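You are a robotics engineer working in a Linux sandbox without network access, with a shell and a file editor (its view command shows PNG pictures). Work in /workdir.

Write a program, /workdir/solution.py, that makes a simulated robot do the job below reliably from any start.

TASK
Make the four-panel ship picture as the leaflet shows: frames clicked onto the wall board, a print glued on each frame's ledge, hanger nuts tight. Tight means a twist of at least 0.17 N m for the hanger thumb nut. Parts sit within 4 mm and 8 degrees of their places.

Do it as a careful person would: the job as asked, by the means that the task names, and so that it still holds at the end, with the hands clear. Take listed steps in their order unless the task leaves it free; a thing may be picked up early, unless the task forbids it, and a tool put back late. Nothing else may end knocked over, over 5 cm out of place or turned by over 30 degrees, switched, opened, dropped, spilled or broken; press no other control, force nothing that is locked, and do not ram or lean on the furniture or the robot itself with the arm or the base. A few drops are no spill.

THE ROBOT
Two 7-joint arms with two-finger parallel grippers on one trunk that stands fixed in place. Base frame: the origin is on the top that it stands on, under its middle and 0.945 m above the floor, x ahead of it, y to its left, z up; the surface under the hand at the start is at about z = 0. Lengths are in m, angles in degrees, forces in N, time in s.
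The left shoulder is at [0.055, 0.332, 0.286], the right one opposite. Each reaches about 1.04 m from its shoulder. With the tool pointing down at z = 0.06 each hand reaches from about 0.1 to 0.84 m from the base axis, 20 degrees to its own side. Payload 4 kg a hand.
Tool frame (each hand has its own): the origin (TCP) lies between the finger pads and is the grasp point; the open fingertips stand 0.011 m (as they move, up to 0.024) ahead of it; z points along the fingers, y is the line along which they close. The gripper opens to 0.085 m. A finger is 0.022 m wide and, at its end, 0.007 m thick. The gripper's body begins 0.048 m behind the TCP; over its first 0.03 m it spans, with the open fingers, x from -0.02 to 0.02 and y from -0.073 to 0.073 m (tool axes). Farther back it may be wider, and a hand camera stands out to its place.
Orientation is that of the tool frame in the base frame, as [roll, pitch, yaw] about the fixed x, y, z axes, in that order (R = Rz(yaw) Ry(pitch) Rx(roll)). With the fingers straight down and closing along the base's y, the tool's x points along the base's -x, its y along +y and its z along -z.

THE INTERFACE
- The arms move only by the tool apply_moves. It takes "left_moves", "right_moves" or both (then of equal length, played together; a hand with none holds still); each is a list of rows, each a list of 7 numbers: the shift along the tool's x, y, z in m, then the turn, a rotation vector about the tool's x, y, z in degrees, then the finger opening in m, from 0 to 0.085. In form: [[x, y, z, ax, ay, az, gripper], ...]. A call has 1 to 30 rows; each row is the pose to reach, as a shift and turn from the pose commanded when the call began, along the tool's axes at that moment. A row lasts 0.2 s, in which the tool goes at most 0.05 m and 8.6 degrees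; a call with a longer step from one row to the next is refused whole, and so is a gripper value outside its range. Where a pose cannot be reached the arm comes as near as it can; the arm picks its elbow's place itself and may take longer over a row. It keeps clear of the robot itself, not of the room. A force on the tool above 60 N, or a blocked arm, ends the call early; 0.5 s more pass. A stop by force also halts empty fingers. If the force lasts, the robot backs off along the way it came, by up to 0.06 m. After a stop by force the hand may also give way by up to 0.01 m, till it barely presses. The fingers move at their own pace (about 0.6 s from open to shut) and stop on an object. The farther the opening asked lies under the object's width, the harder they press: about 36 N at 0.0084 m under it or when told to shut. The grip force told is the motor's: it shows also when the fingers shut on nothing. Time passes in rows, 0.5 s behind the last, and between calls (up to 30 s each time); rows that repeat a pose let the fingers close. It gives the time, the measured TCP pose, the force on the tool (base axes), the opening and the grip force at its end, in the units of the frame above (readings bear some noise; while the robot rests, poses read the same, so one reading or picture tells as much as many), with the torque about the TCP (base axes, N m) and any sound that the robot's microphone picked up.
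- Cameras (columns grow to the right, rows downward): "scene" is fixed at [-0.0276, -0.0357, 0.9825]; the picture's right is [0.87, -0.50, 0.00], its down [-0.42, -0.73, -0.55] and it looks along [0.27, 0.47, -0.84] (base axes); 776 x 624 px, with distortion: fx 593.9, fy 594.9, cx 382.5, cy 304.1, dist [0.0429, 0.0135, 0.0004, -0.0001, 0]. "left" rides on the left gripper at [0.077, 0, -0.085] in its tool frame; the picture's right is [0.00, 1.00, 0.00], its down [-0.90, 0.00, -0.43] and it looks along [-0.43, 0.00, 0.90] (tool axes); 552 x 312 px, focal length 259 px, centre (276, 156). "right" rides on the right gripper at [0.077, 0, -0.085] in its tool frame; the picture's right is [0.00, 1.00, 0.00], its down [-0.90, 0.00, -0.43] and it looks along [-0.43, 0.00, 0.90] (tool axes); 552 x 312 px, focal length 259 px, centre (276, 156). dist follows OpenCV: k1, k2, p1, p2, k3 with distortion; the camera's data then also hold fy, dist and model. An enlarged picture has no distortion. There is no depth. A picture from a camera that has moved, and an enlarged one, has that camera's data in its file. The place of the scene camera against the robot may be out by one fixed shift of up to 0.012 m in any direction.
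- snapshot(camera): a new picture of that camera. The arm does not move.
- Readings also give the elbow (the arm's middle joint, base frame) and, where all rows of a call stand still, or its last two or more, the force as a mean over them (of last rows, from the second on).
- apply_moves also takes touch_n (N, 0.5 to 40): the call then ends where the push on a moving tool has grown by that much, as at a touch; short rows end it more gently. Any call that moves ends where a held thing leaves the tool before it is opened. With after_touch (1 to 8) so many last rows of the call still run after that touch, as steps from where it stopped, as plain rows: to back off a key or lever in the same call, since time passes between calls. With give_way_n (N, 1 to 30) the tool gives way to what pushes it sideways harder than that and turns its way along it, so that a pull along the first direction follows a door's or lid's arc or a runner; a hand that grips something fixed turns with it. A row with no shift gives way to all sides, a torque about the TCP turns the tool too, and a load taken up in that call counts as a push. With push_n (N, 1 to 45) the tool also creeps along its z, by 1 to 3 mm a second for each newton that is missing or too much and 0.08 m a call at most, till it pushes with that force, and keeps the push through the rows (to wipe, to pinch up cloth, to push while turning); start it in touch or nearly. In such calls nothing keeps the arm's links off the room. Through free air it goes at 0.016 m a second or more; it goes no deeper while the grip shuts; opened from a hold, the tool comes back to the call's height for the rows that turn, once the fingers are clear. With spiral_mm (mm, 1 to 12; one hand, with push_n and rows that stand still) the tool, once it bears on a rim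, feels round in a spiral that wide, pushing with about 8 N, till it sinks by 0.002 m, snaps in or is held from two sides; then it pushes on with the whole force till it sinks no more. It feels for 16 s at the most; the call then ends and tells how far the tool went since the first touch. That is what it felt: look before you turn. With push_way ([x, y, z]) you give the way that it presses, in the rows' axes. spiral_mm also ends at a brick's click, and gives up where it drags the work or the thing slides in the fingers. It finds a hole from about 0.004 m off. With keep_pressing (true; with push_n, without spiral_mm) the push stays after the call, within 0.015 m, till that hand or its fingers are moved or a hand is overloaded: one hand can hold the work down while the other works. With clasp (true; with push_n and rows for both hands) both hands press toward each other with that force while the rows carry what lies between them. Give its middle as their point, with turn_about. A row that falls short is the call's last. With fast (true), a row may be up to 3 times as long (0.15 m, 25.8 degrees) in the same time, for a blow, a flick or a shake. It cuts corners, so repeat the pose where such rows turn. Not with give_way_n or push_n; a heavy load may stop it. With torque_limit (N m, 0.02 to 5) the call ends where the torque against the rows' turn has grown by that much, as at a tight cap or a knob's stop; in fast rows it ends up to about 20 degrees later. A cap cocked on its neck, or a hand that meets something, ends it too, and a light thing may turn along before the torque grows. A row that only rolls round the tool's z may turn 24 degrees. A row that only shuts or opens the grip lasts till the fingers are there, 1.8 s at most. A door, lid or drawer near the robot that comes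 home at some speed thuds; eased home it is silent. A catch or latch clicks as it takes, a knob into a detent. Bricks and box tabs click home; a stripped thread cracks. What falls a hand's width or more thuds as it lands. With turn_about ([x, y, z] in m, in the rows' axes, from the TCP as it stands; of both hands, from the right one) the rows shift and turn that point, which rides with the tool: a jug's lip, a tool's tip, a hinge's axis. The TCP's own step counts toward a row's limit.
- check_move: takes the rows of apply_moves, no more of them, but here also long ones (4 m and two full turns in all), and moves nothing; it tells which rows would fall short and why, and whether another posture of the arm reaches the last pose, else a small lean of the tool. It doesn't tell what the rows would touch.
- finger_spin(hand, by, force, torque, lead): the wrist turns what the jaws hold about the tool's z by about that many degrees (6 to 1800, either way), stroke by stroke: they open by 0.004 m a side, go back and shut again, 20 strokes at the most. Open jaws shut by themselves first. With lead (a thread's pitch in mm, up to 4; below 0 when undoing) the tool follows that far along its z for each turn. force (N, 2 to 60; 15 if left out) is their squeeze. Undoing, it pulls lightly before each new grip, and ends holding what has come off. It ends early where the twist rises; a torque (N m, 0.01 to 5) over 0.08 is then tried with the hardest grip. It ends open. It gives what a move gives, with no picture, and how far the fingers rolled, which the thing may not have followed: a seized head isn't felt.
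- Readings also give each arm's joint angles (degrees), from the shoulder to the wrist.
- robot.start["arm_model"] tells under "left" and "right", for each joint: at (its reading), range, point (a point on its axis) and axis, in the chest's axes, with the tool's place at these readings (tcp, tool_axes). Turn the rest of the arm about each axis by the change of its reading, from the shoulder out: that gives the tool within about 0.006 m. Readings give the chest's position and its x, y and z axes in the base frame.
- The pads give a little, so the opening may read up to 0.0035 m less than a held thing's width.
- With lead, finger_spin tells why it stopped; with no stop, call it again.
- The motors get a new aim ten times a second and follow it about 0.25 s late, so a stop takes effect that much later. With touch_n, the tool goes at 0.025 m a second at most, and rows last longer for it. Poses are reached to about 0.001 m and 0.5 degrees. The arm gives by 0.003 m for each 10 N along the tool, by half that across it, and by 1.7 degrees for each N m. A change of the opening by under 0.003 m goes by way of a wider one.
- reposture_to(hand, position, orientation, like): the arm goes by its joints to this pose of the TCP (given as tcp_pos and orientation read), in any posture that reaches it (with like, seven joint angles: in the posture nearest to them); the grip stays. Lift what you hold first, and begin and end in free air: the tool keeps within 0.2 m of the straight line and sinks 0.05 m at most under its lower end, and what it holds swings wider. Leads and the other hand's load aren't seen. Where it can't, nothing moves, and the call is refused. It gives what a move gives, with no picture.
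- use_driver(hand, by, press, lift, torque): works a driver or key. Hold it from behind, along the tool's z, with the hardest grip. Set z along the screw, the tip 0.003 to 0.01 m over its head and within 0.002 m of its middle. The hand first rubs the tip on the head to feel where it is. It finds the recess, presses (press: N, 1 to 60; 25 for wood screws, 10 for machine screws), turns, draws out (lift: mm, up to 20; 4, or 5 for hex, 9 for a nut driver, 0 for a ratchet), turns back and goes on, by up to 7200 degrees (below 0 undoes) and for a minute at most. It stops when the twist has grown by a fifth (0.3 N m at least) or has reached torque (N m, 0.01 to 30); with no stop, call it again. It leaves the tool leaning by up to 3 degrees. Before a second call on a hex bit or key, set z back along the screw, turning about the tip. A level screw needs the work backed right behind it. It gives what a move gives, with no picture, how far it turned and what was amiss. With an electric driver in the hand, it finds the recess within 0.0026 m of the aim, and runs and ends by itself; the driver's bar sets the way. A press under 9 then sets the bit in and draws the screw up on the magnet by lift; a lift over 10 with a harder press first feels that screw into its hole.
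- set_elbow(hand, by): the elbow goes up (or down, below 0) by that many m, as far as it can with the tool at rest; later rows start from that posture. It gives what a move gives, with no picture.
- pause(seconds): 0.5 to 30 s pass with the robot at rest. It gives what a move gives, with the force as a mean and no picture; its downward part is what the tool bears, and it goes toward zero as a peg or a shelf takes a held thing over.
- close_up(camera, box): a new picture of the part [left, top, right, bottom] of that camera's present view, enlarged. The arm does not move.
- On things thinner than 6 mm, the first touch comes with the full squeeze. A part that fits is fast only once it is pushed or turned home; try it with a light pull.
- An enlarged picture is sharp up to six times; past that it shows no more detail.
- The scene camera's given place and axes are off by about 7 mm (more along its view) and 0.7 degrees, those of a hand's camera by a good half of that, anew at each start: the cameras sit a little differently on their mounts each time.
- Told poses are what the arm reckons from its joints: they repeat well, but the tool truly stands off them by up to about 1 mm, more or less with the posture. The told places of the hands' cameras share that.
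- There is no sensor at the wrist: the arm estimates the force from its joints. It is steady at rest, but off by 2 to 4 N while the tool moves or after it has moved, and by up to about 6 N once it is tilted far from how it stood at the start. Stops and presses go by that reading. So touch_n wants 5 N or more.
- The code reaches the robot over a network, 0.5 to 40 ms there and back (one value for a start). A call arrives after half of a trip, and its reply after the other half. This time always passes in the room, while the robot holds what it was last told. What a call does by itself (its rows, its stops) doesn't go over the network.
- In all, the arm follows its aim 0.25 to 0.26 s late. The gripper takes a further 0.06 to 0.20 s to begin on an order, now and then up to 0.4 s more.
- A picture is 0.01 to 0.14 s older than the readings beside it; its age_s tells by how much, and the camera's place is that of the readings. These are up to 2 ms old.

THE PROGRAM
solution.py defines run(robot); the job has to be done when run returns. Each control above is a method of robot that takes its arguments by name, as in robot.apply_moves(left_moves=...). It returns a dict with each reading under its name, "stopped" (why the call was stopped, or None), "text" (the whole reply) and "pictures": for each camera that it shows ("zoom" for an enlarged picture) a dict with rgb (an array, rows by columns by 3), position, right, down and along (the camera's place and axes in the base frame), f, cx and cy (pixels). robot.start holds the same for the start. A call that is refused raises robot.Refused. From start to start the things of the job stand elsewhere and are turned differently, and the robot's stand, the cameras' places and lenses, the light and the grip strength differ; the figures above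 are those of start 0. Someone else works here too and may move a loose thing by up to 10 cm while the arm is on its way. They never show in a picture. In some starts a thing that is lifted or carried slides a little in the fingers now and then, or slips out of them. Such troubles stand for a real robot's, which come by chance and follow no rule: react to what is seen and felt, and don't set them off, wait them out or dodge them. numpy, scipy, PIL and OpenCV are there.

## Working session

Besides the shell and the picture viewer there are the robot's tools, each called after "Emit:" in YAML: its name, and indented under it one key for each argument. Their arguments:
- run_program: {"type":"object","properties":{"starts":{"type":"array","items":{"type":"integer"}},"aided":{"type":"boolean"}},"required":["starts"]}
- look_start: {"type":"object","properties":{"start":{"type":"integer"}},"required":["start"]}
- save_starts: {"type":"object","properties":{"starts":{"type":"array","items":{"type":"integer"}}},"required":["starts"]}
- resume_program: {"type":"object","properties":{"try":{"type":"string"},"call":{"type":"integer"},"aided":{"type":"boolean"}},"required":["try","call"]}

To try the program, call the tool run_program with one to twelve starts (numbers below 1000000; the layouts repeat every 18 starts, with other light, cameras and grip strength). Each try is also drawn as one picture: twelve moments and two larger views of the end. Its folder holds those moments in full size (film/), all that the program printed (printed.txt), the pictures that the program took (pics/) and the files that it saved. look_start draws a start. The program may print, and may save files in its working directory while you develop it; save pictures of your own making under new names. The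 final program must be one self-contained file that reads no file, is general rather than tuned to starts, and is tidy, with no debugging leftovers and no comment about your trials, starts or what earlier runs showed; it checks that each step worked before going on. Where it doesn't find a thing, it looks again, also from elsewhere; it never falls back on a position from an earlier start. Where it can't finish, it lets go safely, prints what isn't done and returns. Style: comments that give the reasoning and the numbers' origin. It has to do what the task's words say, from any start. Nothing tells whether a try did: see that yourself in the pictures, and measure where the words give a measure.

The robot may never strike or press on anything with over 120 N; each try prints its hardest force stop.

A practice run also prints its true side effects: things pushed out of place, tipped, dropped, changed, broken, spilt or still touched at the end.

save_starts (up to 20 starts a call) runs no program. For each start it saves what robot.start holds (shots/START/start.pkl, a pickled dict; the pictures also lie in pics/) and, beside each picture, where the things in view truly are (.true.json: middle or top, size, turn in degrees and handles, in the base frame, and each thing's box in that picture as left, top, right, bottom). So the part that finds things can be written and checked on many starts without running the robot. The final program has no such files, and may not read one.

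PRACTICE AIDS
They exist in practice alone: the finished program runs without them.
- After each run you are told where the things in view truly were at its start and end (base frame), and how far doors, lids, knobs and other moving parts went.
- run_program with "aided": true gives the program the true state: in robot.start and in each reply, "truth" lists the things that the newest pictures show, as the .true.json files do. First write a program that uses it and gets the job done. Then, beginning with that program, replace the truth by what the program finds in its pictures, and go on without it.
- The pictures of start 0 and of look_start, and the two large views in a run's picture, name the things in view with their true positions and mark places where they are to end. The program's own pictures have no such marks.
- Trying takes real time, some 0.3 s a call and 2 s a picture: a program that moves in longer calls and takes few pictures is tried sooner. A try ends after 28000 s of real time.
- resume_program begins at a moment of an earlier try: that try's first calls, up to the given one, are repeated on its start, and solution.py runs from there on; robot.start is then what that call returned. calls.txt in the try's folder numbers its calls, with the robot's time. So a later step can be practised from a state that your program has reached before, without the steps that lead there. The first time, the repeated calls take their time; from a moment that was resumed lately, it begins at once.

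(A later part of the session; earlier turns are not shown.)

View /workdir/v/m.png

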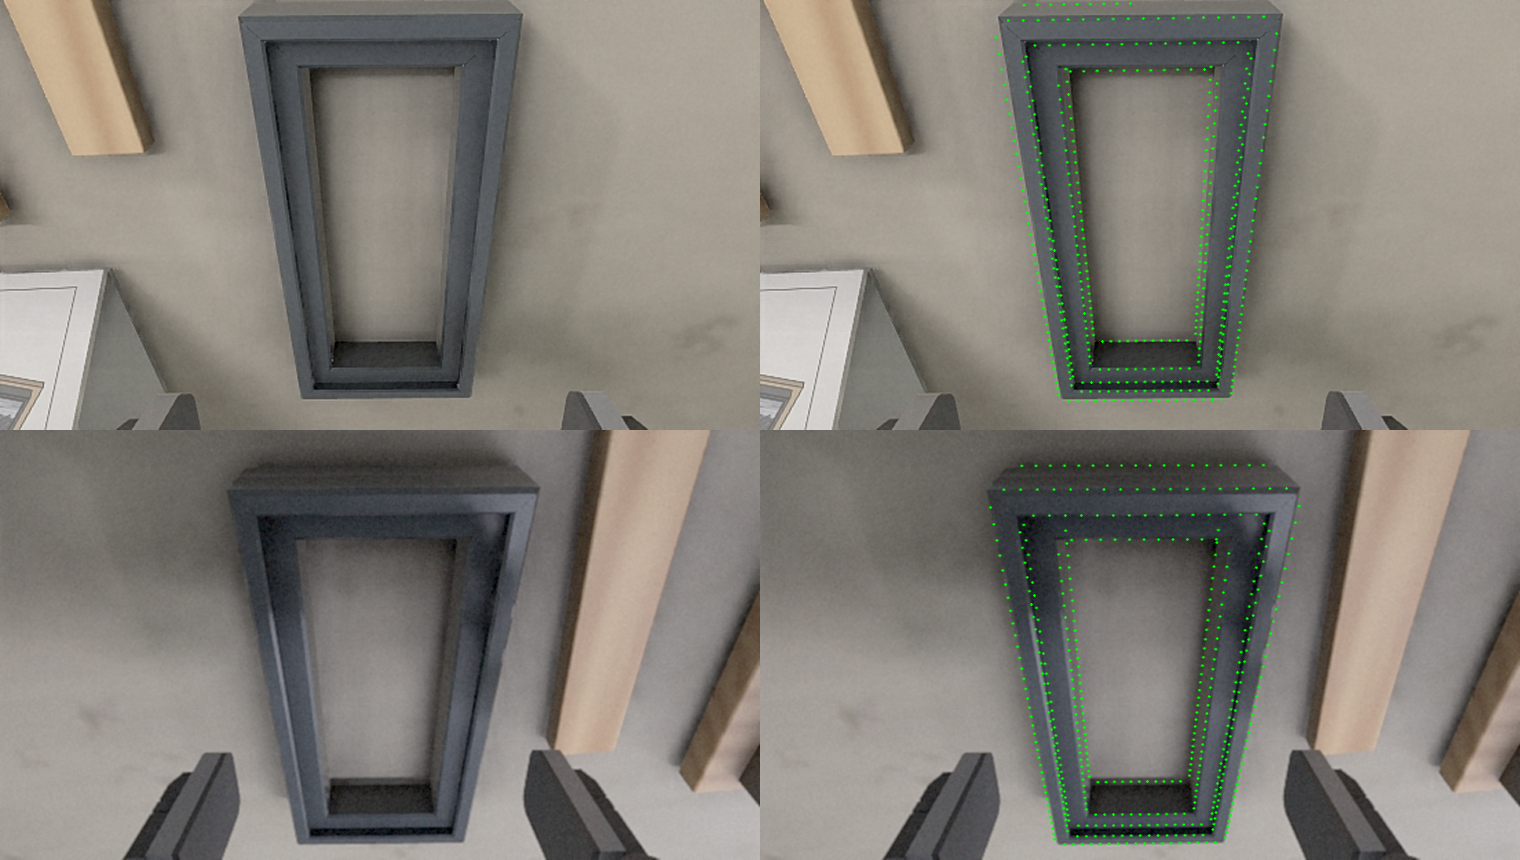

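```bash
cd /workdir; ls; wc -l src/*.py; cat src/10_head.py src/15_parts.py
```

```text
dev
pics
runs
shots
solution.py
src
src_bak_035
start0
v
   91 src/10_head.py
  155 src/15_parts.py
  187 src/20_kin.py
  237 src/30_arm.py
  259 src/40_vision.py
  223 src/50_scout.py
  188 src/60_move.py
  389 src/70_job.py
 1729 total
"""Builds the four-panel ship picture: frames, glue, prints, hangers, nuts.

Lengths are in m, angles in degrees, forces in N. A pose is a 4 x 4 matrix in the base frame.
"""
import itertools
from collections import Counter, namedtuple
from functools import cached_property

import cv2
import numpy as np
from scipy import ndimage
from scipy.optimize import least_squares
from scipy.spatial.transform import Rotation

UP = np.array([0.0, 0.0, 1.0])


class Trouble(Exception):
    """A step did not work out; the caller may try it again."""


# ---------------------------------------------------------------- poses

def turn(axis, degrees):
    """Pose(s) turned about the axis 'x', 'y' or 'z'."""
    angle = np.radians(np.asarray(degrees, float))
    i, j = {"x": (1, 2), "y": (2, 0), "z": (0, 1)}[axis]
    pose = np.tile(np.eye(4), angle.shape + (1, 1))
    pose[..., i, i] = pose[..., j, j] = np.cos(angle)
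    pose[..., j, i] = np.sin(angle)
    pose[..., i, j] = -np.sin(angle)
    return pose


def shift(x=0.0, y=0.0, z=0.0):
    pose = np.eye(4)
    pose[:3, 3] = x, y, z
    return pose


def flat(x, y, z, yaw):
    """Pose of a thing that lies level."""
    return shift(x, y, z) @ turn("z", yaw)


def pose_of(position, rotation):
    pose = shift(*position)
    pose[:3, :3] = rotation
    return pose


def inverse(pose):
    return np.linalg.inv(pose)


def carry(pose, points):
    """Points given in the pose's own frame, in the frame that the pose is given in."""
    return np.asarray(points, float) @ pose[:3, :3].T + pose[:3, 3]


def yaw_of(pose):
    return np.degrees(np.arctan2(pose[1, 0], pose[0, 0]))


def tilt_of(pose):
    return np.degrees(np.arccos(min(pose[2, 2], 1.0)))


def level(pose):
    return flat(*pose[:3, 3], yaw_of(pose))


def wrap(degrees, period=360.0):
    return (degrees + period / 2) % period - period / 2


def rotvec_of(pose):
    return Rotation.from_matrix(pose[:3, :3]).as_rotvec(degrees=True)


def norm(vectors):
    return np.linalg.norm(vectors, axis=-1)


def gap(a, b):
    """Level distance between two poses."""
    return norm(a[:2, 3] - b[:2, 3])


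# Tool pointing straight down, closing along y, its camera on the -x side.
DOWN = turn("y", 180)


# ---------------------------------------------------------------- the parts

def rectangle(width, length, x=0.0, y=0.0):
    return np.array([[-1, -1], [1, -1], [1, 1], [-1, 1]]) * [width / 2, length / 2] + [x, y]


def circle(diameter, x=0.0, y=0.0, corners=20):
    angle = np.linspace(0, 2 * np.pi, corners, endpoint=False)
    return np.c_[np.cos(angle), np.sin(angle)] * diameter / 2 + [x, y]


def ramp(value, low, high):
    return np.clip((value - low) / (high - low), 0, 1)


class Kind:
    """A sort of thing: its box, its edges and its colour.

    loops are (corners, top, foot), heights over the underside; the first is the outline, the others
    are of another colour; steps are loops within one colour. A hole's corners run clockwise. foot is
    None where only the top edge shows. colour rates pixels by (red - green) and (green - blue), both as parts of the brightness,
    and by the brightness; the bench is (0, 0, 1). The thing looks the same every period degrees.
    """

    def __init__(self, name, size, period=180, colour=None, loops=(), steps=(), rests_at=0.0, faintest=0.3):
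        self.name, self.size, self.period, self.colour = name, np.array(size), period, colour
        self.loops = loops or [(rectangle(*size[:2]), size[2], 0.0)]
        self.rests_at = rests_at  # height of its underside as it is laid out
        self.faintest = faintest  # how clear, from 0 to 1, an edge has to be to count
        self.radius = norm(self.size[:2]) / 2
        samples = []  # points on the edges; the edge's direction; the way to the side face's other edge
        for corners, top, foot in [*self.loops, *steps]:
            for a, b in zip(corners, np.roll(corners, -1, 0)):
                along = np.r_[b - a, 0] / norm(b - a)
                count = int(norm(b - a) / np.clip(self.radius / 20, 0.0015, 0.005)) + 1
                for part in (np.arange(count) + 1) / (count + 1):
                    for z, other in [(top, top)] if foot is None else [(top, foot), (foot, top)]:
                        samples.append([[*(a + part * (b - a)), z - size[2] / 2], along, UP * (other - z)])
        self.points, self.tangents, self.sides = np.swapaxes(samples, 0, 1)

    def edges(self, eye, focal):
        """Points, directions and worth of the edges seen from eye. The two of a thin side face run together."""
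        sight = eye - self.points
        facing = (np.cross(self.tangents, UP) * sight).sum(1) / norm(sight)
        side = facing * norm(self.sides) * focal / norm(sight)  # its width in pixels
        seen = (side > 0.6) | (self.sides[:, 2] <= 0)
        return self.points[seen], self.tangents[seen], np.where((side > 0.6) & (side < 2.5), 0.25, 1)[seen]


class Round(Kind):
    """A thing of pieces round its z axis, each given by the (radius, height) of its corners."""

    def __init__(self, name, size, colour, loops, pieces):
        super().__init__(name, size, 1, colour, loops)
        angle = np.radians(np.arange(0, 360, 10))
        outward = np.c_[np.cos(angle), np.sin(angle), 0 * angle]
        self.skins = []  # grids of points and their normals
        for piece in pieces:
            piece, rings = np.array(piece) - [0, size[2] / 2], []
            slopes = np.r_[-np.pi / 2, -np.arctan2(*np.diff(piece, axis=0).T), np.pi / 2]
            for i, corner in enumerate(piece):
                rings += [(*corner, slope) for slope in np.linspace(slopes[i], slopes[i + 1], 4)]
                if i + 1 < len(piece):
                    count = int(norm(piece[i + 1] - corner) / 0.002)
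                    rings += [(*p, slopes[i + 1]) for p in np.linspace(corner, piece[i + 1], count + 2)[1:-1]]
            radius, z, slope = np.array(rings).T[:, :, None, None]
            self.skins.append((radius * outward + z * UP, np.cos(slope) * outward + np.sin(slope) * UP))

    def edges(self, eye, focal):
        """Its outline is where the skin turns away from the eye."""
        points, tangents = [], []
        for skin, normals in self.skins:
            facing = (normals * (eye - skin)).sum(-1)
            turns = (facing * np.roll(facing, 1, 1) < 0) | (facing * np.vstack([facing[:1], facing[:-1]]) < 0)
            points.append(skin[turns])
            tangents.append(np.cross(normals[turns], eye - skin[turns]))
        points, tangents = np.vstack(points), np.vstack(tangents)
        sight = points + np.arange(0.005, 0.1, 0.005)[:, None, None] * (eye - points) / norm(eye - points)[:, None]
        inside = (norm(sight[..., :2]) < self.size[0] / 2 - 0.002) & (np.abs(sight[..., 2] + 0.023) < 0.037)
        seen = ~inside.any(0)  # the body hides what lies behind it
        return points[seen], tangents[seen] / norm(tangents[seen])[:, None], np.ones(seen.sum())


def wooden(red, yellow, bright):
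    return ramp(red + yellow, 0.1, 0.26)


def brassy(red, yellow, bright):
    return ramp(yellow, 0.22, 0.45)


def printed(red, yellow, bright):
    """The prints are blue all over, but for the red ship."""
    return np.maximum(ramp(-yellow, 0.03, 0.13), ramp(red - yellow, 0.1, 0.3))


# All sizes are measured on the parts. The board's x runs along its row of frames, its y to the edge
# with the studs; each frame clicks over two clips.
SLOTS = (np.arange(4) - 1.5) * 0.089
SLOT_Y = -0.018
CLIPS = list(itertools.product(SLOTS, (SLOT_Y - 0.0505, SLOT_Y + 0.0505)))
STUDS = (-0.12, 0.12)
STUD_Y = 0.0905
BOARD = Kind("board", (0.37, 0.2, 0.014), 360, wooden,
             [(rectangle(0.37, 0.2), 0.014, 0.0)] + [(rectangle(0.0443, 0.0183, *at), 0.0197, 0.014) for at in CLIPS],
             faintest=0.6)  # its grain has faint edges everywhere
FRAME = Kind("frame", (0.073, 0.148, 0.022), 180, lambda red, yellow, bright: ramp(-red - yellow, 0.06, 0.24),
             [(rectangle(0.073, 0.148), 0.022, 0.0), (rectangle(0.045, 0.12)[::-1], 0.017, 0.0)],
             [(rectangle(0.061, 0.136)[::-1], 0.022, 0.017)])
PRINT = Kind("print", (0.058, 0.133, 0.005), 180, printed, rests_at=0.018)
HANGER = Kind("hanger", (0.022, 0.052, 0.004), 360, brassy, [(rectangle(0.022, 0.052), 0.0037, 0.0004)] + [
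    (circle(d, 0, y)[::-1], 0.0037, 0.0004) for d, y in ((0.009, 0.017), (0.0075, -0.004), (0.0056, -0.018))])
NUT = Kind("nut", (0.025, 0.025, 0.014), 30, brassy,
           [(circle(0.0252, corners=12), 0.014, 0.0), (circle(0.0065)[::-1], 0.014, None)])
BOTTLE = Round("glue bottle", (0.038, 0.038, 0.125), lambda red, yellow, bright: ramp(-yellow, 0.15, 0.33),
               [(circle(0.019), 0.095, None), (circle(0.038), 0.075, 0.0)],  # found by its violet cap
               [[(0.0165, 0), (0.019, 0.003), (0.019, 0.072), (0.0165, 0.079), (0.011, 0.085)],
                [(0.0099, 0.0857), (0.0099, 0.0955), (0.0041, 0.1), (0.0015, 0.126)]])
HANGER_REST = Kind("hanger rest", (0.024, 0.15, 0.01), 180, wooden)
PRINT_REST = Kind("print rest", (0.082, 0.157, 0.008))  # the share of its base under one print
LEAFLET = Kind("leaflet", (0.3, 0.42, 0.002))
LEAFLET_FOOT = Kind("leaflet", (0.03, 0.42, 0.006), 180,  # the white strip along its lower edge
                    lambda red, yellow, bright: ramp(-red - yellow, 0.02, 0.09) * ramp(bright, 0.6, 0.9))
LEAN = turn("y", -62) @ shift(0.15)  # from the middle of the leaflet's foot to that of its sheet


class Thing:
    """Something on the bench; its pose is that of the middle of its box."""

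    def __init__(self, kind, pose, name=None):
        self.kind, self.pose, self.size, self.name = kind, pose, kind.size, name or kind.name
        self.doubtful = kind in (HANGER, PRINT)  # needs a close look; from afar their ends look alike
        self.motifs = Counter()  # of a print: how many views showed which
        self.marks = []  # of a print: points of its picture, and their looks, from each close view

    def identify(self, view, votes=1):
        """Names a print after what most views of it have shown, and turns its pose to have y to the sky."""
        if self.kind is PRINT and not self.marks:
            motif, self.pose = view.motif(self.pose)
            self.motifs[motif] += votes
            self.name = self.motifs.most_common(1)[0][0]

    def learn(self, view):
        if self.kind is PRINT and len(self.marks) < 3:
            self.marks.append(view.marks(self.pose))

    @property
    def foot(self):
        return self.pose[2, 3] - self.size[2] / 2

    @property
    def top(self):
        return self.pose[2, 3] + self.size[2] / 2
```

```bash
cd /workdir; cat src/40_vision.py
```

```text
# ---------------------------------------------------------------- reading pictures

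def nudge(step):
    """Pose of a shift and a rotation vector, six numbers."""
    return pose_of(step[:3], cv2.Rodrigues(np.radians(step[3:]))[0])


# How far a fit may be expected to change a pose: shifts along and turns about the thing's own axes.
SLIDING = np.array([0.01, 0.01, 0, 0, 0, 10])
RESTING = np.array([0.01, 0.01, 0.001, 2, 2, 10])  # the camera's own error is allowed for
LOOSE = np.array([0.01, 0.01, 0.01, 10, 10, 10])


def finger_boxes(tool, opening):
    """Boxes (pose, size) round the pads and their links, with 3 mm to spare."""
    half, tip = opening / 2, tip_ahead(opening)
    return [(tool @ shift(0, side * y, z), size) for side in (1, -1) for y, z, size in (
        (half + 0.005, tip - 0.025, (0.028, 0.015, 0.056)), (half + 0.022, tip - 0.065, (0.04, 0.055, 0.06)))]


class Match:
    """Points on a thing's edges, and the lines in one picture that they were found on."""

    def __init__(self, view, points, weights, pixels, across, scale):
        self.view, self.points, self.weights, self.pixels, self.across = view, points, weights, pixels, across
        self.scale = scale  # pixels a metre

    def misses(self, pose, mount=None):
        return ((self.view.pixels(carry(pose, self.points), mount) - self.pixels) * self.across).sum(1)

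    def errors(self, pose, mount=None):
        """Weighted misses. The arm's own error shifts a whole picture by some 0.3 mm: that is let off."""
        errors = self.misses(pose, mount) * self.weights
        slopes = self.across * self.weights[:, None] * 0.0003 * self.scale
        slip = np.linalg.solve(slopes.T @ slopes + np.eye(2), slopes.T @ errors)
        return np.r_[errors - slopes @ slip, slip]


def adjust(matches, pose, freedom):
    """The pose near the given one that fits the matches best."""
    def errors(step):
        moved = pose @ nudge(step * freedom)
        return np.concatenate([step] + [m.errors(moved) for m in matches])

    return pose @ nudge(least_squares(errors, np.zeros(6), method="lm").x * freedom)


class View:
    """A picture of a hand camera."""

    def __init__(self, picture, arm):
        self.rgb = picture["rgb"].astype(np.float32)
        axes = Rotation.from_matrix(np.column_stack([picture[k] for k in ("right", "down", "along")]))
        self.told = pose_of(picture["position"], axes.as_matrix())
        self.focal, self.centre = picture["f"], np.array([picture["cx"], picture["cy"]]) - 0.5
        self.arm, self.tool = arm, self.told @ inverse(CAMERA)
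        self.fingers = finger_boxes(self.tool, arm.opening)
        self.load = [] if arm.held is None else [(self.tool @ arm.held.pose, arm.held.size + 0.006)]

    @property
    def eye(self):
        return (self.told @ self.arm.mount)[:3, 3]

    def pixels(self, points, mount=None):
        seen = carry(inverse(self.told @ (self.arm.mount if mount is None else mount)), points)
        return self.centre + self.focal * seen[..., :2] / np.maximum(seen[..., 2:], 1e-3)

    def sample(self, image, pixels):
        pixels = pixels.astype(np.float32)
        return cv2.remap(image, pixels[..., 0], pixels[..., 1], cv2.INTER_LINEAR, borderMode=cv2.BORDER_REPLICATE)

    def shows(self, points, things=()):
        """Whether points are in the picture, and hidden neither by the hand nor by the things."""
        pixels = self.pixels(points)
        shown = ((pixels > 2) & (pixels < np.array(self.rgb.shape[1::-1]) - 3)).all(-1)
        for pose, size in self.fingers + self.load + [(t.pose, t.size - 0.001) for t in things]:
            eye = carry(inverse(pose), self.eye)
            way = carry(inverse(pose), points) - eye + 1e-9
            a, b = ((side * np.array(size) / 2 - eye) / way for side in (-1, 1))
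            shown &= np.maximum(np.minimum(a, b).max(-1), 0) > np.minimum(np.maximum(a, b).min(-1), 1)
        return shown

    def colours(self, points):
        """Red - green, green - blue and brightness at points, all against the bench's colour."""
        rgb = (self.sample(self.rgb, self.pixels(points)) + 4) / self.arm.tint
        bright = rgb.mean(-1)
        return (rgb[..., 0] - rgb[..., 1]) / bright, (rgb[..., 1] - rgb[..., 2]) / bright, bright

    def plan(self, z, step, things=()):
        """A level grid of points over the bench, and which of them show something else than the things."""
        x, y = np.meshgrid(np.arange(-0.08, 0.66, step), self.eye[1] + np.arange(-0.4, 0.4, step))
        points = np.dstack([x, y, np.full(x.shape, z)])
        return points, self.shows(self.eye + (points - self.eye) * self.eye[2] / (self.eye[2] - z), things)

    def bench_colour(self):
        """The commonest hue at the bench's height is the bench's own."""
        points, shown = self.plan(0, 0.008)
        rgb = self.sample(self.rgb, self.pixels(points))[shown] + 4
        hue = np.diff(np.log(rgb))
        count = (norm(hue[:, None] - hue[None, ::11]) < 0.03).sum(0)
        return np.median(rgb[norm(hue - hue[::11][count.argmax()]) < 0.04], 0)

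    def candidates(self, kind, things):
        """(contrast, pose) wherever a patch of the kind's shape and colour stands out, best first."""
        step = np.clip(kind.radius / 20, 0.0016, 0.005)
        points, shown = self.plan(kind.rests_at + kind.loops[0][1], step, things)
        rating = kind.colour(*self.colours(points))
        rating = np.where(shown, rating, np.median(rating[shown])).astype(np.float32)
        half = int((kind.radius + 0.012) / step) + 1
        rating = cv2.copyMakeBorder(rating, *[half] * 4, cv2.BORDER_CONSTANT, value=float(np.median(rating)))
        yaws = np.arange(0, kind.period, np.clip(np.degrees(1.2 * step / kind.radius), 1.5, 15))
        contrast = []
        for yaw in yaws:
            patch, around = np.zeros((2, 2 * half + 1, 2 * half + 1), np.uint8)
            for i, (corners, _, _) in sorted(enumerate(kind.loops), key=lambda l: -np.ptp(l[1][0])):
                outline = np.int32((corners @ turn("z", yaw)[:2, :2].T / step + half) * 16)
                cv2.fillPoly(patch, [outline], int(i == 0), shift=4)
            around = cv2.dilate(patch, np.ones((3, 3)), iterations=int(0.008 / step) + 1) - patch
            contrast.append(cv2.matchTemplate(rating, np.float32(patch / patch.sum() - around / around.sum()), cv2.TM_CCORR))
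        best = np.max(contrast, 0)
        peaks = np.argwhere((best == ndimage.maximum_filter(best, int(kind.size[:2].min() / step))) & (best > 0.3))
        return sorted(((best[i, j], flat(*points[i, j, :2], kind.rests_at + kind.size[2] / 2,
                                         yaws[np.argmax([c[i, j] for c in contrast])]))
                       for i, j in peaks), key=lambda c: -c[0])

    def edges(self, kind, pose, things):
        """Points, directions and worth of the thing's edges that show, in its own frame."""
        edges = kind.edges(carry(inverse(pose), self.eye), self.focal)
        shown = self.shows(carry(pose, edges[0]), things)
        return [each[shown] for each in edges]

    def profiles(self, kind, pose, reach, things):
        """Samples across the thing's visible edges, as far as reach to each side.

        Gives the edge points as a Match, the offsets in pixels and the contrast at each of them.
        """
        points, tangents, worth = self.edges(kind, pose, things)
        if len(points) < 12:
            raise Trouble("the %s is not in sight" % kind.name)
        pixels = self.pixels(carry(pose, points))
        along = self.pixels(carry(pose, points + 1e-4 * tangents)) - pixels
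        across = along[:, ::-1] * [1, -1] / norm(along)[:, None]
        scale = self.focal / np.median(norm(carry(pose, points) - self.eye))
        step = max(reach * scale / 15, 0.25)
        offsets, blur = np.arange(-15, 16) * step, max(step, 0.8)
        colours = self.sample(cv2.GaussianBlur(self.rgb, (0, 0), blur),
                              pixels[:, None] + offsets[:, None] * across[:, None])
        colours = ndimage.gaussian_filter1d(colours, 0.5 / step, axis=1, mode="nearest") if step < 1 else colours
        contrast = norm(np.gradient(colours, axis=1)) * blur / step / (colours.mean((1, 2))[:, None] + 40)
        return Match(self, points, worth, pixels, across, scale), offsets, contrast

    def match(self, kind, pose, reach, freedom=LOOSE, things=(), plane=None):
        """Finds a thing's edges within reach of where the pose has them.

        The search runs along the first two rows of plane, in the thing's frame, and about the third.
        Gives the match, the pose that fits it, and the share of the edges that were found there.
        """
        freedom = freedom * [1, 1, 1, 1, 1, kind is not BOTTLE]  # its turn does not show
        # First all shifts and turns are tried, which does not get caught on single wrong edges.
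        sight, deep = carry(inverse(pose), self.eye), plane is None and freedom[2] > RESTING[2]
        plane = np.eye(3) if plane is None else plane
        unit = np.c_[np.vstack([plane[:2], 0 * UP, 3 * sight / norm(sight)]),
                     np.outer([0, 0, np.degrees(1 / kind.radius), 0], plane[2])] * (freedom > 0)
        grid = np.array(list(itertools.product(range(-9, 10), range(-9, 10), range(-5, 6),
                                               range(-3, 4) if deep else [0])), np.float32)
        while True:
            match, offsets, contrast = self.profiles(kind, pose, 1.5 * reach, things)
            steps, few = unit * reach / 9, np.arange(0, len(contrast), len(contrast) // 150 + 1)
            slopes = np.float32([match.misses(pose @ nudge(s))[few] for s in steps] / (offsets[1] - offsets[0]))
            index = np.clip(np.rint(grid @ slopes).astype(np.int32) + 15, 0, 30)
            score = np.tanh(contrast / 0.08)[few, index] @ np.sqrt(match.weights[few])
            pose = pose @ nudge(grid[(score * (1 - 0.002 * norm(grid))).argmax()] @ steps)
            reach /= 3
            if reach < max(0.001, 1.5 / match.scale):
                break
        # Then each point goes to the clearest edge close by, and outliers count less and less.
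        for reach in (0.002, 0.001, 0.001, 0.0005):
            match, offsets, contrast = self.profiles(kind, pose, reach, things)
            left, middle, right = contrast[:, :-2], contrast[:, 1:-1], contrast[:, 2:]
            clear = np.tanh(middle / 0.05) * (middle > left) * (middle >= right)
            near = 1 / (1 + (4 * offsets[1:-1] / offsets[-1]) ** 2)
            at = np.arange(len(clear)), (clear * near).argmax(1)
            bend = np.minimum(left - 2 * middle + right, -1e-9)[at]
            found = offsets[1:-1][at[1]] + (offsets[1] - offsets[0]) * np.clip((left - right)[at] / bend / 2, -1, 1)
            match.pixels = match.pixels + found[:, None] * match.across
            # Neighbouring points err together: a picture counts as 30 of them, each good to half a pixel.
            worth = match.weights
            match.weights = worth * clear[at] * near[at[1]] * 2 * np.sqrt(30 / max(worth.sum(), 60))
            pose = adjust([match], pose, freedom)
        good = (np.abs(match.misses(pose)) < offsets[-1] / 3) & (clear[at] > kind.faintest)
        return match, pose, np.average(good, weights=worth)

    @cached_property
    def features(self):
        """Pixels that can be told again in other pictures, and their looks."""
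        grey = cv2.cvtColor(np.uint8(255 * (self.rgb / 255) ** 0.6), cv2.COLOR_RGB2GRAY)  # the prints are dark
        keys, looks = cv2.SIFT_create(contrastThreshold=0.015, enable_precise_upscale=True).detectAndCompute(grey, None)
        return np.array([key.pt for key in keys]), looks

    def marks(self, pose):
        """The features on the print that lies there, as points in its own frame, and their looks."""
        pixels, looks = self.features
        camera = inverse(pose) @ self.told @ self.arm.mount
        rays = np.c_[pixels - self.centre, np.full(len(pixels), self.focal)] @ camera[:3, :3].T
        points = camera[:3, 3] + rays * (PRINT.size[2] / 2 - camera[2, 3]) / rays[:, 2:]
        on_it = (np.abs(points[:, :2]) < PRINT.size[:2] / 2 - 0.003).all(1) & self.shows(carry(pose, points))
        return points[on_it], looks[on_it]

    def trace(self, marks):
        """Finds a print by the marks of its picture, however it lies. Gives the match and the pose, or None."""
        pixels, looks = self.features
        pairs = [(points[best.queryIdx], pixels[best.trainIdx]) for points, known in marks if len(points)
                 for best, second in cv2.BFMatcher().knnMatch(known, looks, 2) if best.distance < 0.8 * second.distance]
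        if len(pairs) < 10:
            return None
        points, pixels = (np.array(each) for each in zip(*pairs))
        agree = cv2.findHomography(points[:, :2], pixels, cv2.RANSAC, 2.5, maxIters=10000)[1].ravel() > 0
        points, pixels = points[agree], pixels[agree]
        if len(np.unique(np.rint(pixels / 4), axis=0)) < 8:
            return None
        _, axis, place = cv2.solvePnP(points, (pixels - self.centre) / self.focal, np.eye(3), None, flags=cv2.SOLVEPNP_SQPNP)
        pose = self.told @ self.arm.mount @ pose_of(place.ravel(), cv2.Rodrigues(axis)[0])
        # A point is as good as two edges that cross; like these, all of them count as 30.
        match = Match(self, points.repeat(2, 0), np.full(2 * len(points), np.sqrt(30 / max(len(points), 30))),
                      pixels.repeat(2, 0), np.tile(np.eye(2), (len(points), 1)), self.focal / norm(place.ravel()))
        return (match, pose) if np.abs(match.misses(pose)).mean() < 1.5 else None

    def locate(self, thing, pose, reach, freedom=LOOSE, things=(), plane=None):
        """Like match, with a list of matches; a print whose picture is known is found by that."""
        traced = self.trace(thing.marks) if thing.marks else None
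        if traced is None:
            match, pose, share = self.match(thing.kind, pose, reach, freedom, things, plane)
            return [match], pose, 0.0 if thing.marks else share
        matches = [traced[0], self.match(thing.kind, traced[1], 0.001, LOOSE / 10, things)[0]]
        return matches, adjust(matches, traced[1], LOOSE), 1.0

    def motif(self, pose):
        """Which print lies there, and its pose with y to the sky, which is smoother and darker than the sea."""
        x, y = np.meshgrid(np.linspace(-0.025, 0.025, 13), np.linspace(-0.06, 0.06, 30))
        red, yellow, bright = self.colours(carry(pose, np.dstack([x, y, np.full(x.shape, 0.0025)])))
        red, blue = red * bright, -yellow * bright  # glare adds white, which leaves these as they are
        surf = np.abs(np.diff(bright, 2, axis=0)) * bright[1:-1]
        if surf[:10].mean() < surf[-10:].mean():
            pose, blue = pose @ turn("z", 180), blue[::-1]
        # The ship covers 34 % of the stern print and 12 % of the bow print. The middle of the wave print
        # is as blue as its sky, that of the rock print a third as blue.
        sky = np.median(blue[19:])
        ship, grey = (red > 0.3 * sky).mean(), np.median(blue[10:17]) < 0.7 * sky
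        return ("stern" if ship > 0.22 else "bow" if ship > 0.05 else "rock" if grey else "wave") + " print", pose

    def dabs(self, pose):
        """How many white dabs show on the long ledges of the frame that lies there."""
        x, y = np.meshgrid((-0.0265, 0.0265), np.arange(-0.066, 0.066, 0.001))
        points = carry(pose, np.dstack([x, y, np.full(x.shape, 0.008)]))
        bright = self.colours(points)[2]
        white = (bright - ndimage.grey_opening(bright, (16, 1)) > 0.25) & self.shows(points)
        return ndimage.label(ndimage.binary_opening(white, np.ones((4, 1))), [[0, 1, 0]] * 3)[1]
```

```bash
cd /workdir; cat src/50_scout.py
```

```text
# ---------------------------------------------------------------- finding things

SIGHT = shift(0.077, 0, -0.085) @ turn("y", -15.5)  # a line of sight that passes well over the fingertips
SUPPORTS = np.array([0, 0.01, 0.014, 0.018, 0.036])  # bench, hanger rest, board, print rest, frames on the board
SURE = 0.55  # share of its edges by which a thing counts as seen; wrong fits stay under a half
CLEAR = 0.7  # the same for the board, whose long edges also fit when it is shifted
PRINTS = ["rock print", "bow print", "stern print", "wave print"]  # the leaflet's row, studs on top


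class Scout:
    """Keeps the room's picture of the bench true, by the hand cameras."""

    def __init__(self, room):
        self.room = room
        self.middle = 0.0  # of the job, along the bench
        self.sheet = []  # the leaflet, once it is seen: it hides things and shows pictures of others
        self.extent = []  # where the job's things were first seen
        self.lost = []  # things that were looked for in vain
        self.tints = {arm: [] for arm in room.arms}

    def look(self, point, distance, arms=None, bearings=None, lean=0):
        """Takes a camera to where it sees the point from about that far; gives its arm and bearing."""
        bearings = range(0, 360, 30) if bearings is None else bearings
        choices = list(itertools.product((distance, 0.7 * distance + 0.11), bearings, range(-30, 31, 15)))
        sights = np.array([shift(*point) @ turn("z", b) @ turn("y", t) @ shift(z=d) for d, b, t in choices])
        line = point + np.linspace(0.3, 1, 8)[:, None, None] * (sights[:, :3, 3] - point)
        tall = [t for t in self.room.things if gap(t.pose, shift(*point)) < 0.02]
        hidden = (self.room.distance(line, tall) < 0.005).any(0) & (self.room.leaflet is not None)
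        extra = [5 * (d != distance) + 0.4 * abs(t - lean) for d, _, t in choices] + 30 * hidden
        options = []
        for arm in arms or [arm for arm in self.room.arms if arm.held is None]:
            cost, joints = arm.postures((sights @ DOWN @ inverse(SIGHT))[:, None], arm.opening, skip=[arm.other])
            cost += extra + arm.other.cost_of_parking
            options.append((cost.min(), arm, joints[cost.argmin()], choices[cost.argmin()][1]))
        cost, arm, joints, bearing = min(options, key=lambda option: option[0])
        if not np.isfinite(cost):
            raise Trouble("no camera gets a view of (%.2f, %.2f)" % (point[0], point[1]))
        arm.other.park()
        arm.travel(joints)
        return arm, bearing

    def overview(self, x, y, arms=None, bearings=(90, 270)):
        """A wide view in a list, or none if the place is out of reach. Its long side runs across the bench."""
        try:
            arm, _ = self.look(np.array([x, y, 0]), 0.5, arms, bearings)
        except Trouble:
            return []
        view = arm.picture()
        self.tints[arm].append(view.bench_colour())
        arm.tint = np.median(self.tints[arm], 0)
        return [view]

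    def sweep(self, x, offsets):
        return [view for offset in offsets for view in self.overview(x, self.middle + offset)]

    def find(self, kind, views, masks, count):
        """The things of a kind that the views show most clearly, none of them in or behind the masks."""
        seen, found = [], []
        for view in views:
            for contrast, pose in view.candidates(kind, masks + self.sheet)[:count + 2]:
                try:
                    _, pose, share = view.match(kind, pose, 0.004, SLIDING)
                except Trouble:
                    continue
                if contrast * share > 0.3:
                    seen.append((contrast * share, view, pose))
        for _, view, pose in sorted(seen, key=lambda s: -s[0]):
            same = [t for t in found if to_box(pose[:3, 3], t.pose, 1.6 * t.size) <= 0]
            if not same:
                found.append(Thing(kind, pose))
                found[-1].identify(view)
            elif gap(same[0].pose, pose) < 0.01:
                same[0].identify(view)
        return found[:count]

    def find_leaflet(self, views, board):
        """The leaflet stands behind the board. Its foot gives the distance, its sides the rest."""
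        strips = [(contrast, view, pose) for view in views for contrast, pose in view.candidates(LEAFLET_FOOT, [board])
                  if 0.05 < pose[0, 3] - board.pose[0, 3] < 0.3 and abs(pose[1, 3] - board.pose[1, 3]) < 0.12
                  and abs(wrap(yaw_of(pose), 180)) < 15]
        fits = []
        for _, view, pose in sorted(strips, key=lambda strip: -strip[0])[:3]:
            foot = flat(pose[0, 3] - 0.015, pose[1, 3], 0, wrap(yaw_of(pose), 180))
            fits.append(view.match(LEAFLET, foot @ LEAN, 0.06, np.array([0, 0.05, 0, 0, 0, 0])))
        if fits:
            self.sheet = [Thing(LEAFLET, max(fits, key=lambda fit: fit[2])[1])]
            self.room.leaflet = self.sheet[0].pose @ inverse(LEAN)

    def take_stock(self, views):
        """Lists all things anew, the large ones first: the smaller are not looked for in these."""
        things = self.find(BOARD, views, [], 1)
        if not things:
            raise Trouble("the wall board is not to be seen")
        self.find_leaflet(views, things[0])
        for kind, count in ((PRINT, 4), (FRAME, 4), (BOTTLE, 1), (HANGER, 2), (NUT, 2)):
            things += self.find(kind, views, things, count)
        things += [Thing(PRINT_REST, t.pose @ shift(z=-0.0165)) for t in things if t.kind is PRINT]
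        things += self.find(HANGER_REST, views, [t for t in things if t.kind is not HANGER], 1)
        self.room.things = things

    def calibrate(self, arm):
        """Finds how the camera truly sits, from views of the large things from near and far, all round."""
        large = [t for t in self.room.things if t.kind in (BOARD, PRINT, FRAME)]
        target = min(large, key=lambda t: norm(t.pose[:3, 3] - arm.chain.foot) - 0.25 * (t.kind is BOARD))
        views, used = self.overview(*target.pose[:2, 3], [arm], None), []
        for distance, lean in ((0.3, -15), (0.2, 0), (0.26, 15), (0.2, -15)):
            fresh = [b for b in range(0, 360, 30) if all(abs(wrap(b - u)) > 50 for u in used)]
            try:
                used.append(self.look(target.pose[:3, 3], distance, [arm], fresh, lean)[1])
                views.append(arm.picture())
            except Trouble:
                continue
        self.fit_mount(arm, views, large)
        return views[:1]

    @staticmethod
    def fit_mount(arm, views, large):
        """Unknown are the mount, off by some 5 mm and half a degree, and the things, which lie level."""
        for reach in (0.016, 0.006, 0.003):
            groups = []
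            for thing in large:
                enough = 150 if thing.kind is not PRINT else 70  # points: half of its edges
                shown = [v for v in views if len(v.edges(thing.kind, thing.pose, ())[0]) > enough]
                fits = [v.match(thing.kind, thing.pose, reach) for v in shown]
                matches = [match for match, pose, share in fits if share > 0.7 and gap(pose, thing.pose) < 1.5 * reach]
                if len(matches) > 2:
                    groups.append((thing, matches))
            if not groups:
                raise Trouble("the %s camera could not be calibrated" % arm.side)
            spread = np.array([[0.005] * 3 + [0.6] * 3] + [[0.01, 0.01, 0.0007, 0.1, 0.1, 5]] * len(groups))

            def errors(steps):
                mount, *moves = (nudge(step) for step in steps.reshape(-1, 6) * spread)
                return np.concatenate([steps] + [match.errors(thing.pose @ move, mount)
                                                 for (thing, matches), move in zip(groups, moves) for match in matches])

            steps = least_squares(errors, np.zeros(spread.size), loss="soft_l1", ftol=1e-4).x.reshape(-1, 6) * spread
            arm.mount = nudge(steps[0])
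            for (thing, _), step in zip(groups, steps[1:]):
                thing.pose = thing.pose @ nudge(step * (SLIDING > 0))

    def survey(self, scene):
        """Looks the bench over. The scene camera is aimed at the job, which tells where to begin."""
        self.middle = (scene["position"] - scene["along"] * scene["position"][2] / scene["along"][2])[1]
        views = []
        for offset in (0, -0.3, 0.3):
            views += self.overview(0.27, self.middle + offset)
            boards = self.find(BOARD, views, [], 1)
            if boards:
                self.middle = boards[0].pose[1, 3]
                break
        views += self.sweep(0.27, (0.22, 0.44, -0.22, -0.44))
        self.take_stock(views)
        for arm in sorted(self.room.arms, key=lambda arm: -np.abs(arm.joints - arm.home).max()):
            views += self.calibrate(arm)
        self.take_stock(views)
        self.extent = [thing.pose for thing in self.room.things]

    @staticmethod
    def settle(thing, matches, pose):
        """A thing that seems nearly level and at the height of a support lies on it; sight is less exact."""
        heights = SUPPORTS + thing.size[2] / 2
        height = heights[np.abs(heights - pose[2, 3]).argmin()]
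        if tilt_of(pose) < (3.5 if thing.kind.radius > 0.05 else 6 if len(matches) > 1 else 9) and abs(height - pose[2, 3]) < 0.003:
            return adjust(matches, flat(*pose[:2, 3], height, yaw_of(pose)), SLIDING)
        return pose

    def inspect(self, thing):
        """Whether a close look finds the thing near its last place, at any height; takes its pose if so."""
        kind, around = thing.kind, self.room.over(thing)
        try:
            arm, _ = self.look(thing.pose[:3, 3], max(0.2, 1.9 * kind.radius))
        except Trouble:
            return False
        view = arm.picture(kind, thing.pose)
        way, fits = view.eye - thing.pose[:3, 3], []
        for foot in (thing.foot, 0, 0.015, 0.036):
            for half_turn in (0, 180) if kind is HANGER else (0,):
                guess = shift(*way * (foot - thing.foot) / way[2]) @ thing.pose @ turn("z", half_turn)
                try:
                    guess = view.locate(thing, guess, 0.01, LOOSE, around)[1]
                    fits.append(view.locate(thing, guess, 0.002, LOOSE, around))
                except Trouble:
                    continue
            if any(share > 0.8 for _, _, share in fits):
                break
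        matches, pose, share = max(fits, key=lambda fit: fit[2], default=(None, None, 0))
        if share < SURE or not -0.005 < pose[2, 3] - thing.size[2] / 2 < 0.05:
            return False
        thing.pose, thing.doubtful = self.settle(thing, matches, pose), False
        thing.identify(view, 3)
        thing.learn(view)
        return True

    def seek(self, thing):
        """Makes sure of a thing's place; one that is not there is looked for nearby, then all over.

        Tells whether it was found. If not, it keeps its last pose and counts as lost.
        """
        self.lost = [t for t in self.lost if t is not thing]
        others = [t for t in self.room.things if t is not thing]
        self.room.things, last = others + [thing], thing.pose
        if self.inspect(thing):
            return True
        # It may have come to lie on other things; only those that look like it are masked.
        masks, tried = [t for t in others if t.kind.colour is thing.kind.colour] + self.sheet, []
        places = [(*last[:2, 3], bearings) for bearings in (None, (0, 180))]
        places += sorted(((x, self.middle + y, (90, 270)) for x in (0.36, 0.17) for y in np.linspace(-0.55, 0.55, 6)),
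                         key=lambda place: gap(shift(*place[:2]), last))
        for x, y, bearings in places:
            for view in self.overview(x, y, None, bearings):
                for _, pose in view.candidates(thing.kind, masks)[:3]:
                    if sum(gap(pose, each) < 0.015 for each in tried) < 2:
                        tried.append(pose)
                        thing.pose = pose
                        if self.inspect(thing):
                            return True
                        thing.pose = last
        self.room.things = others
        self.lost.append(thing)
        return False
```

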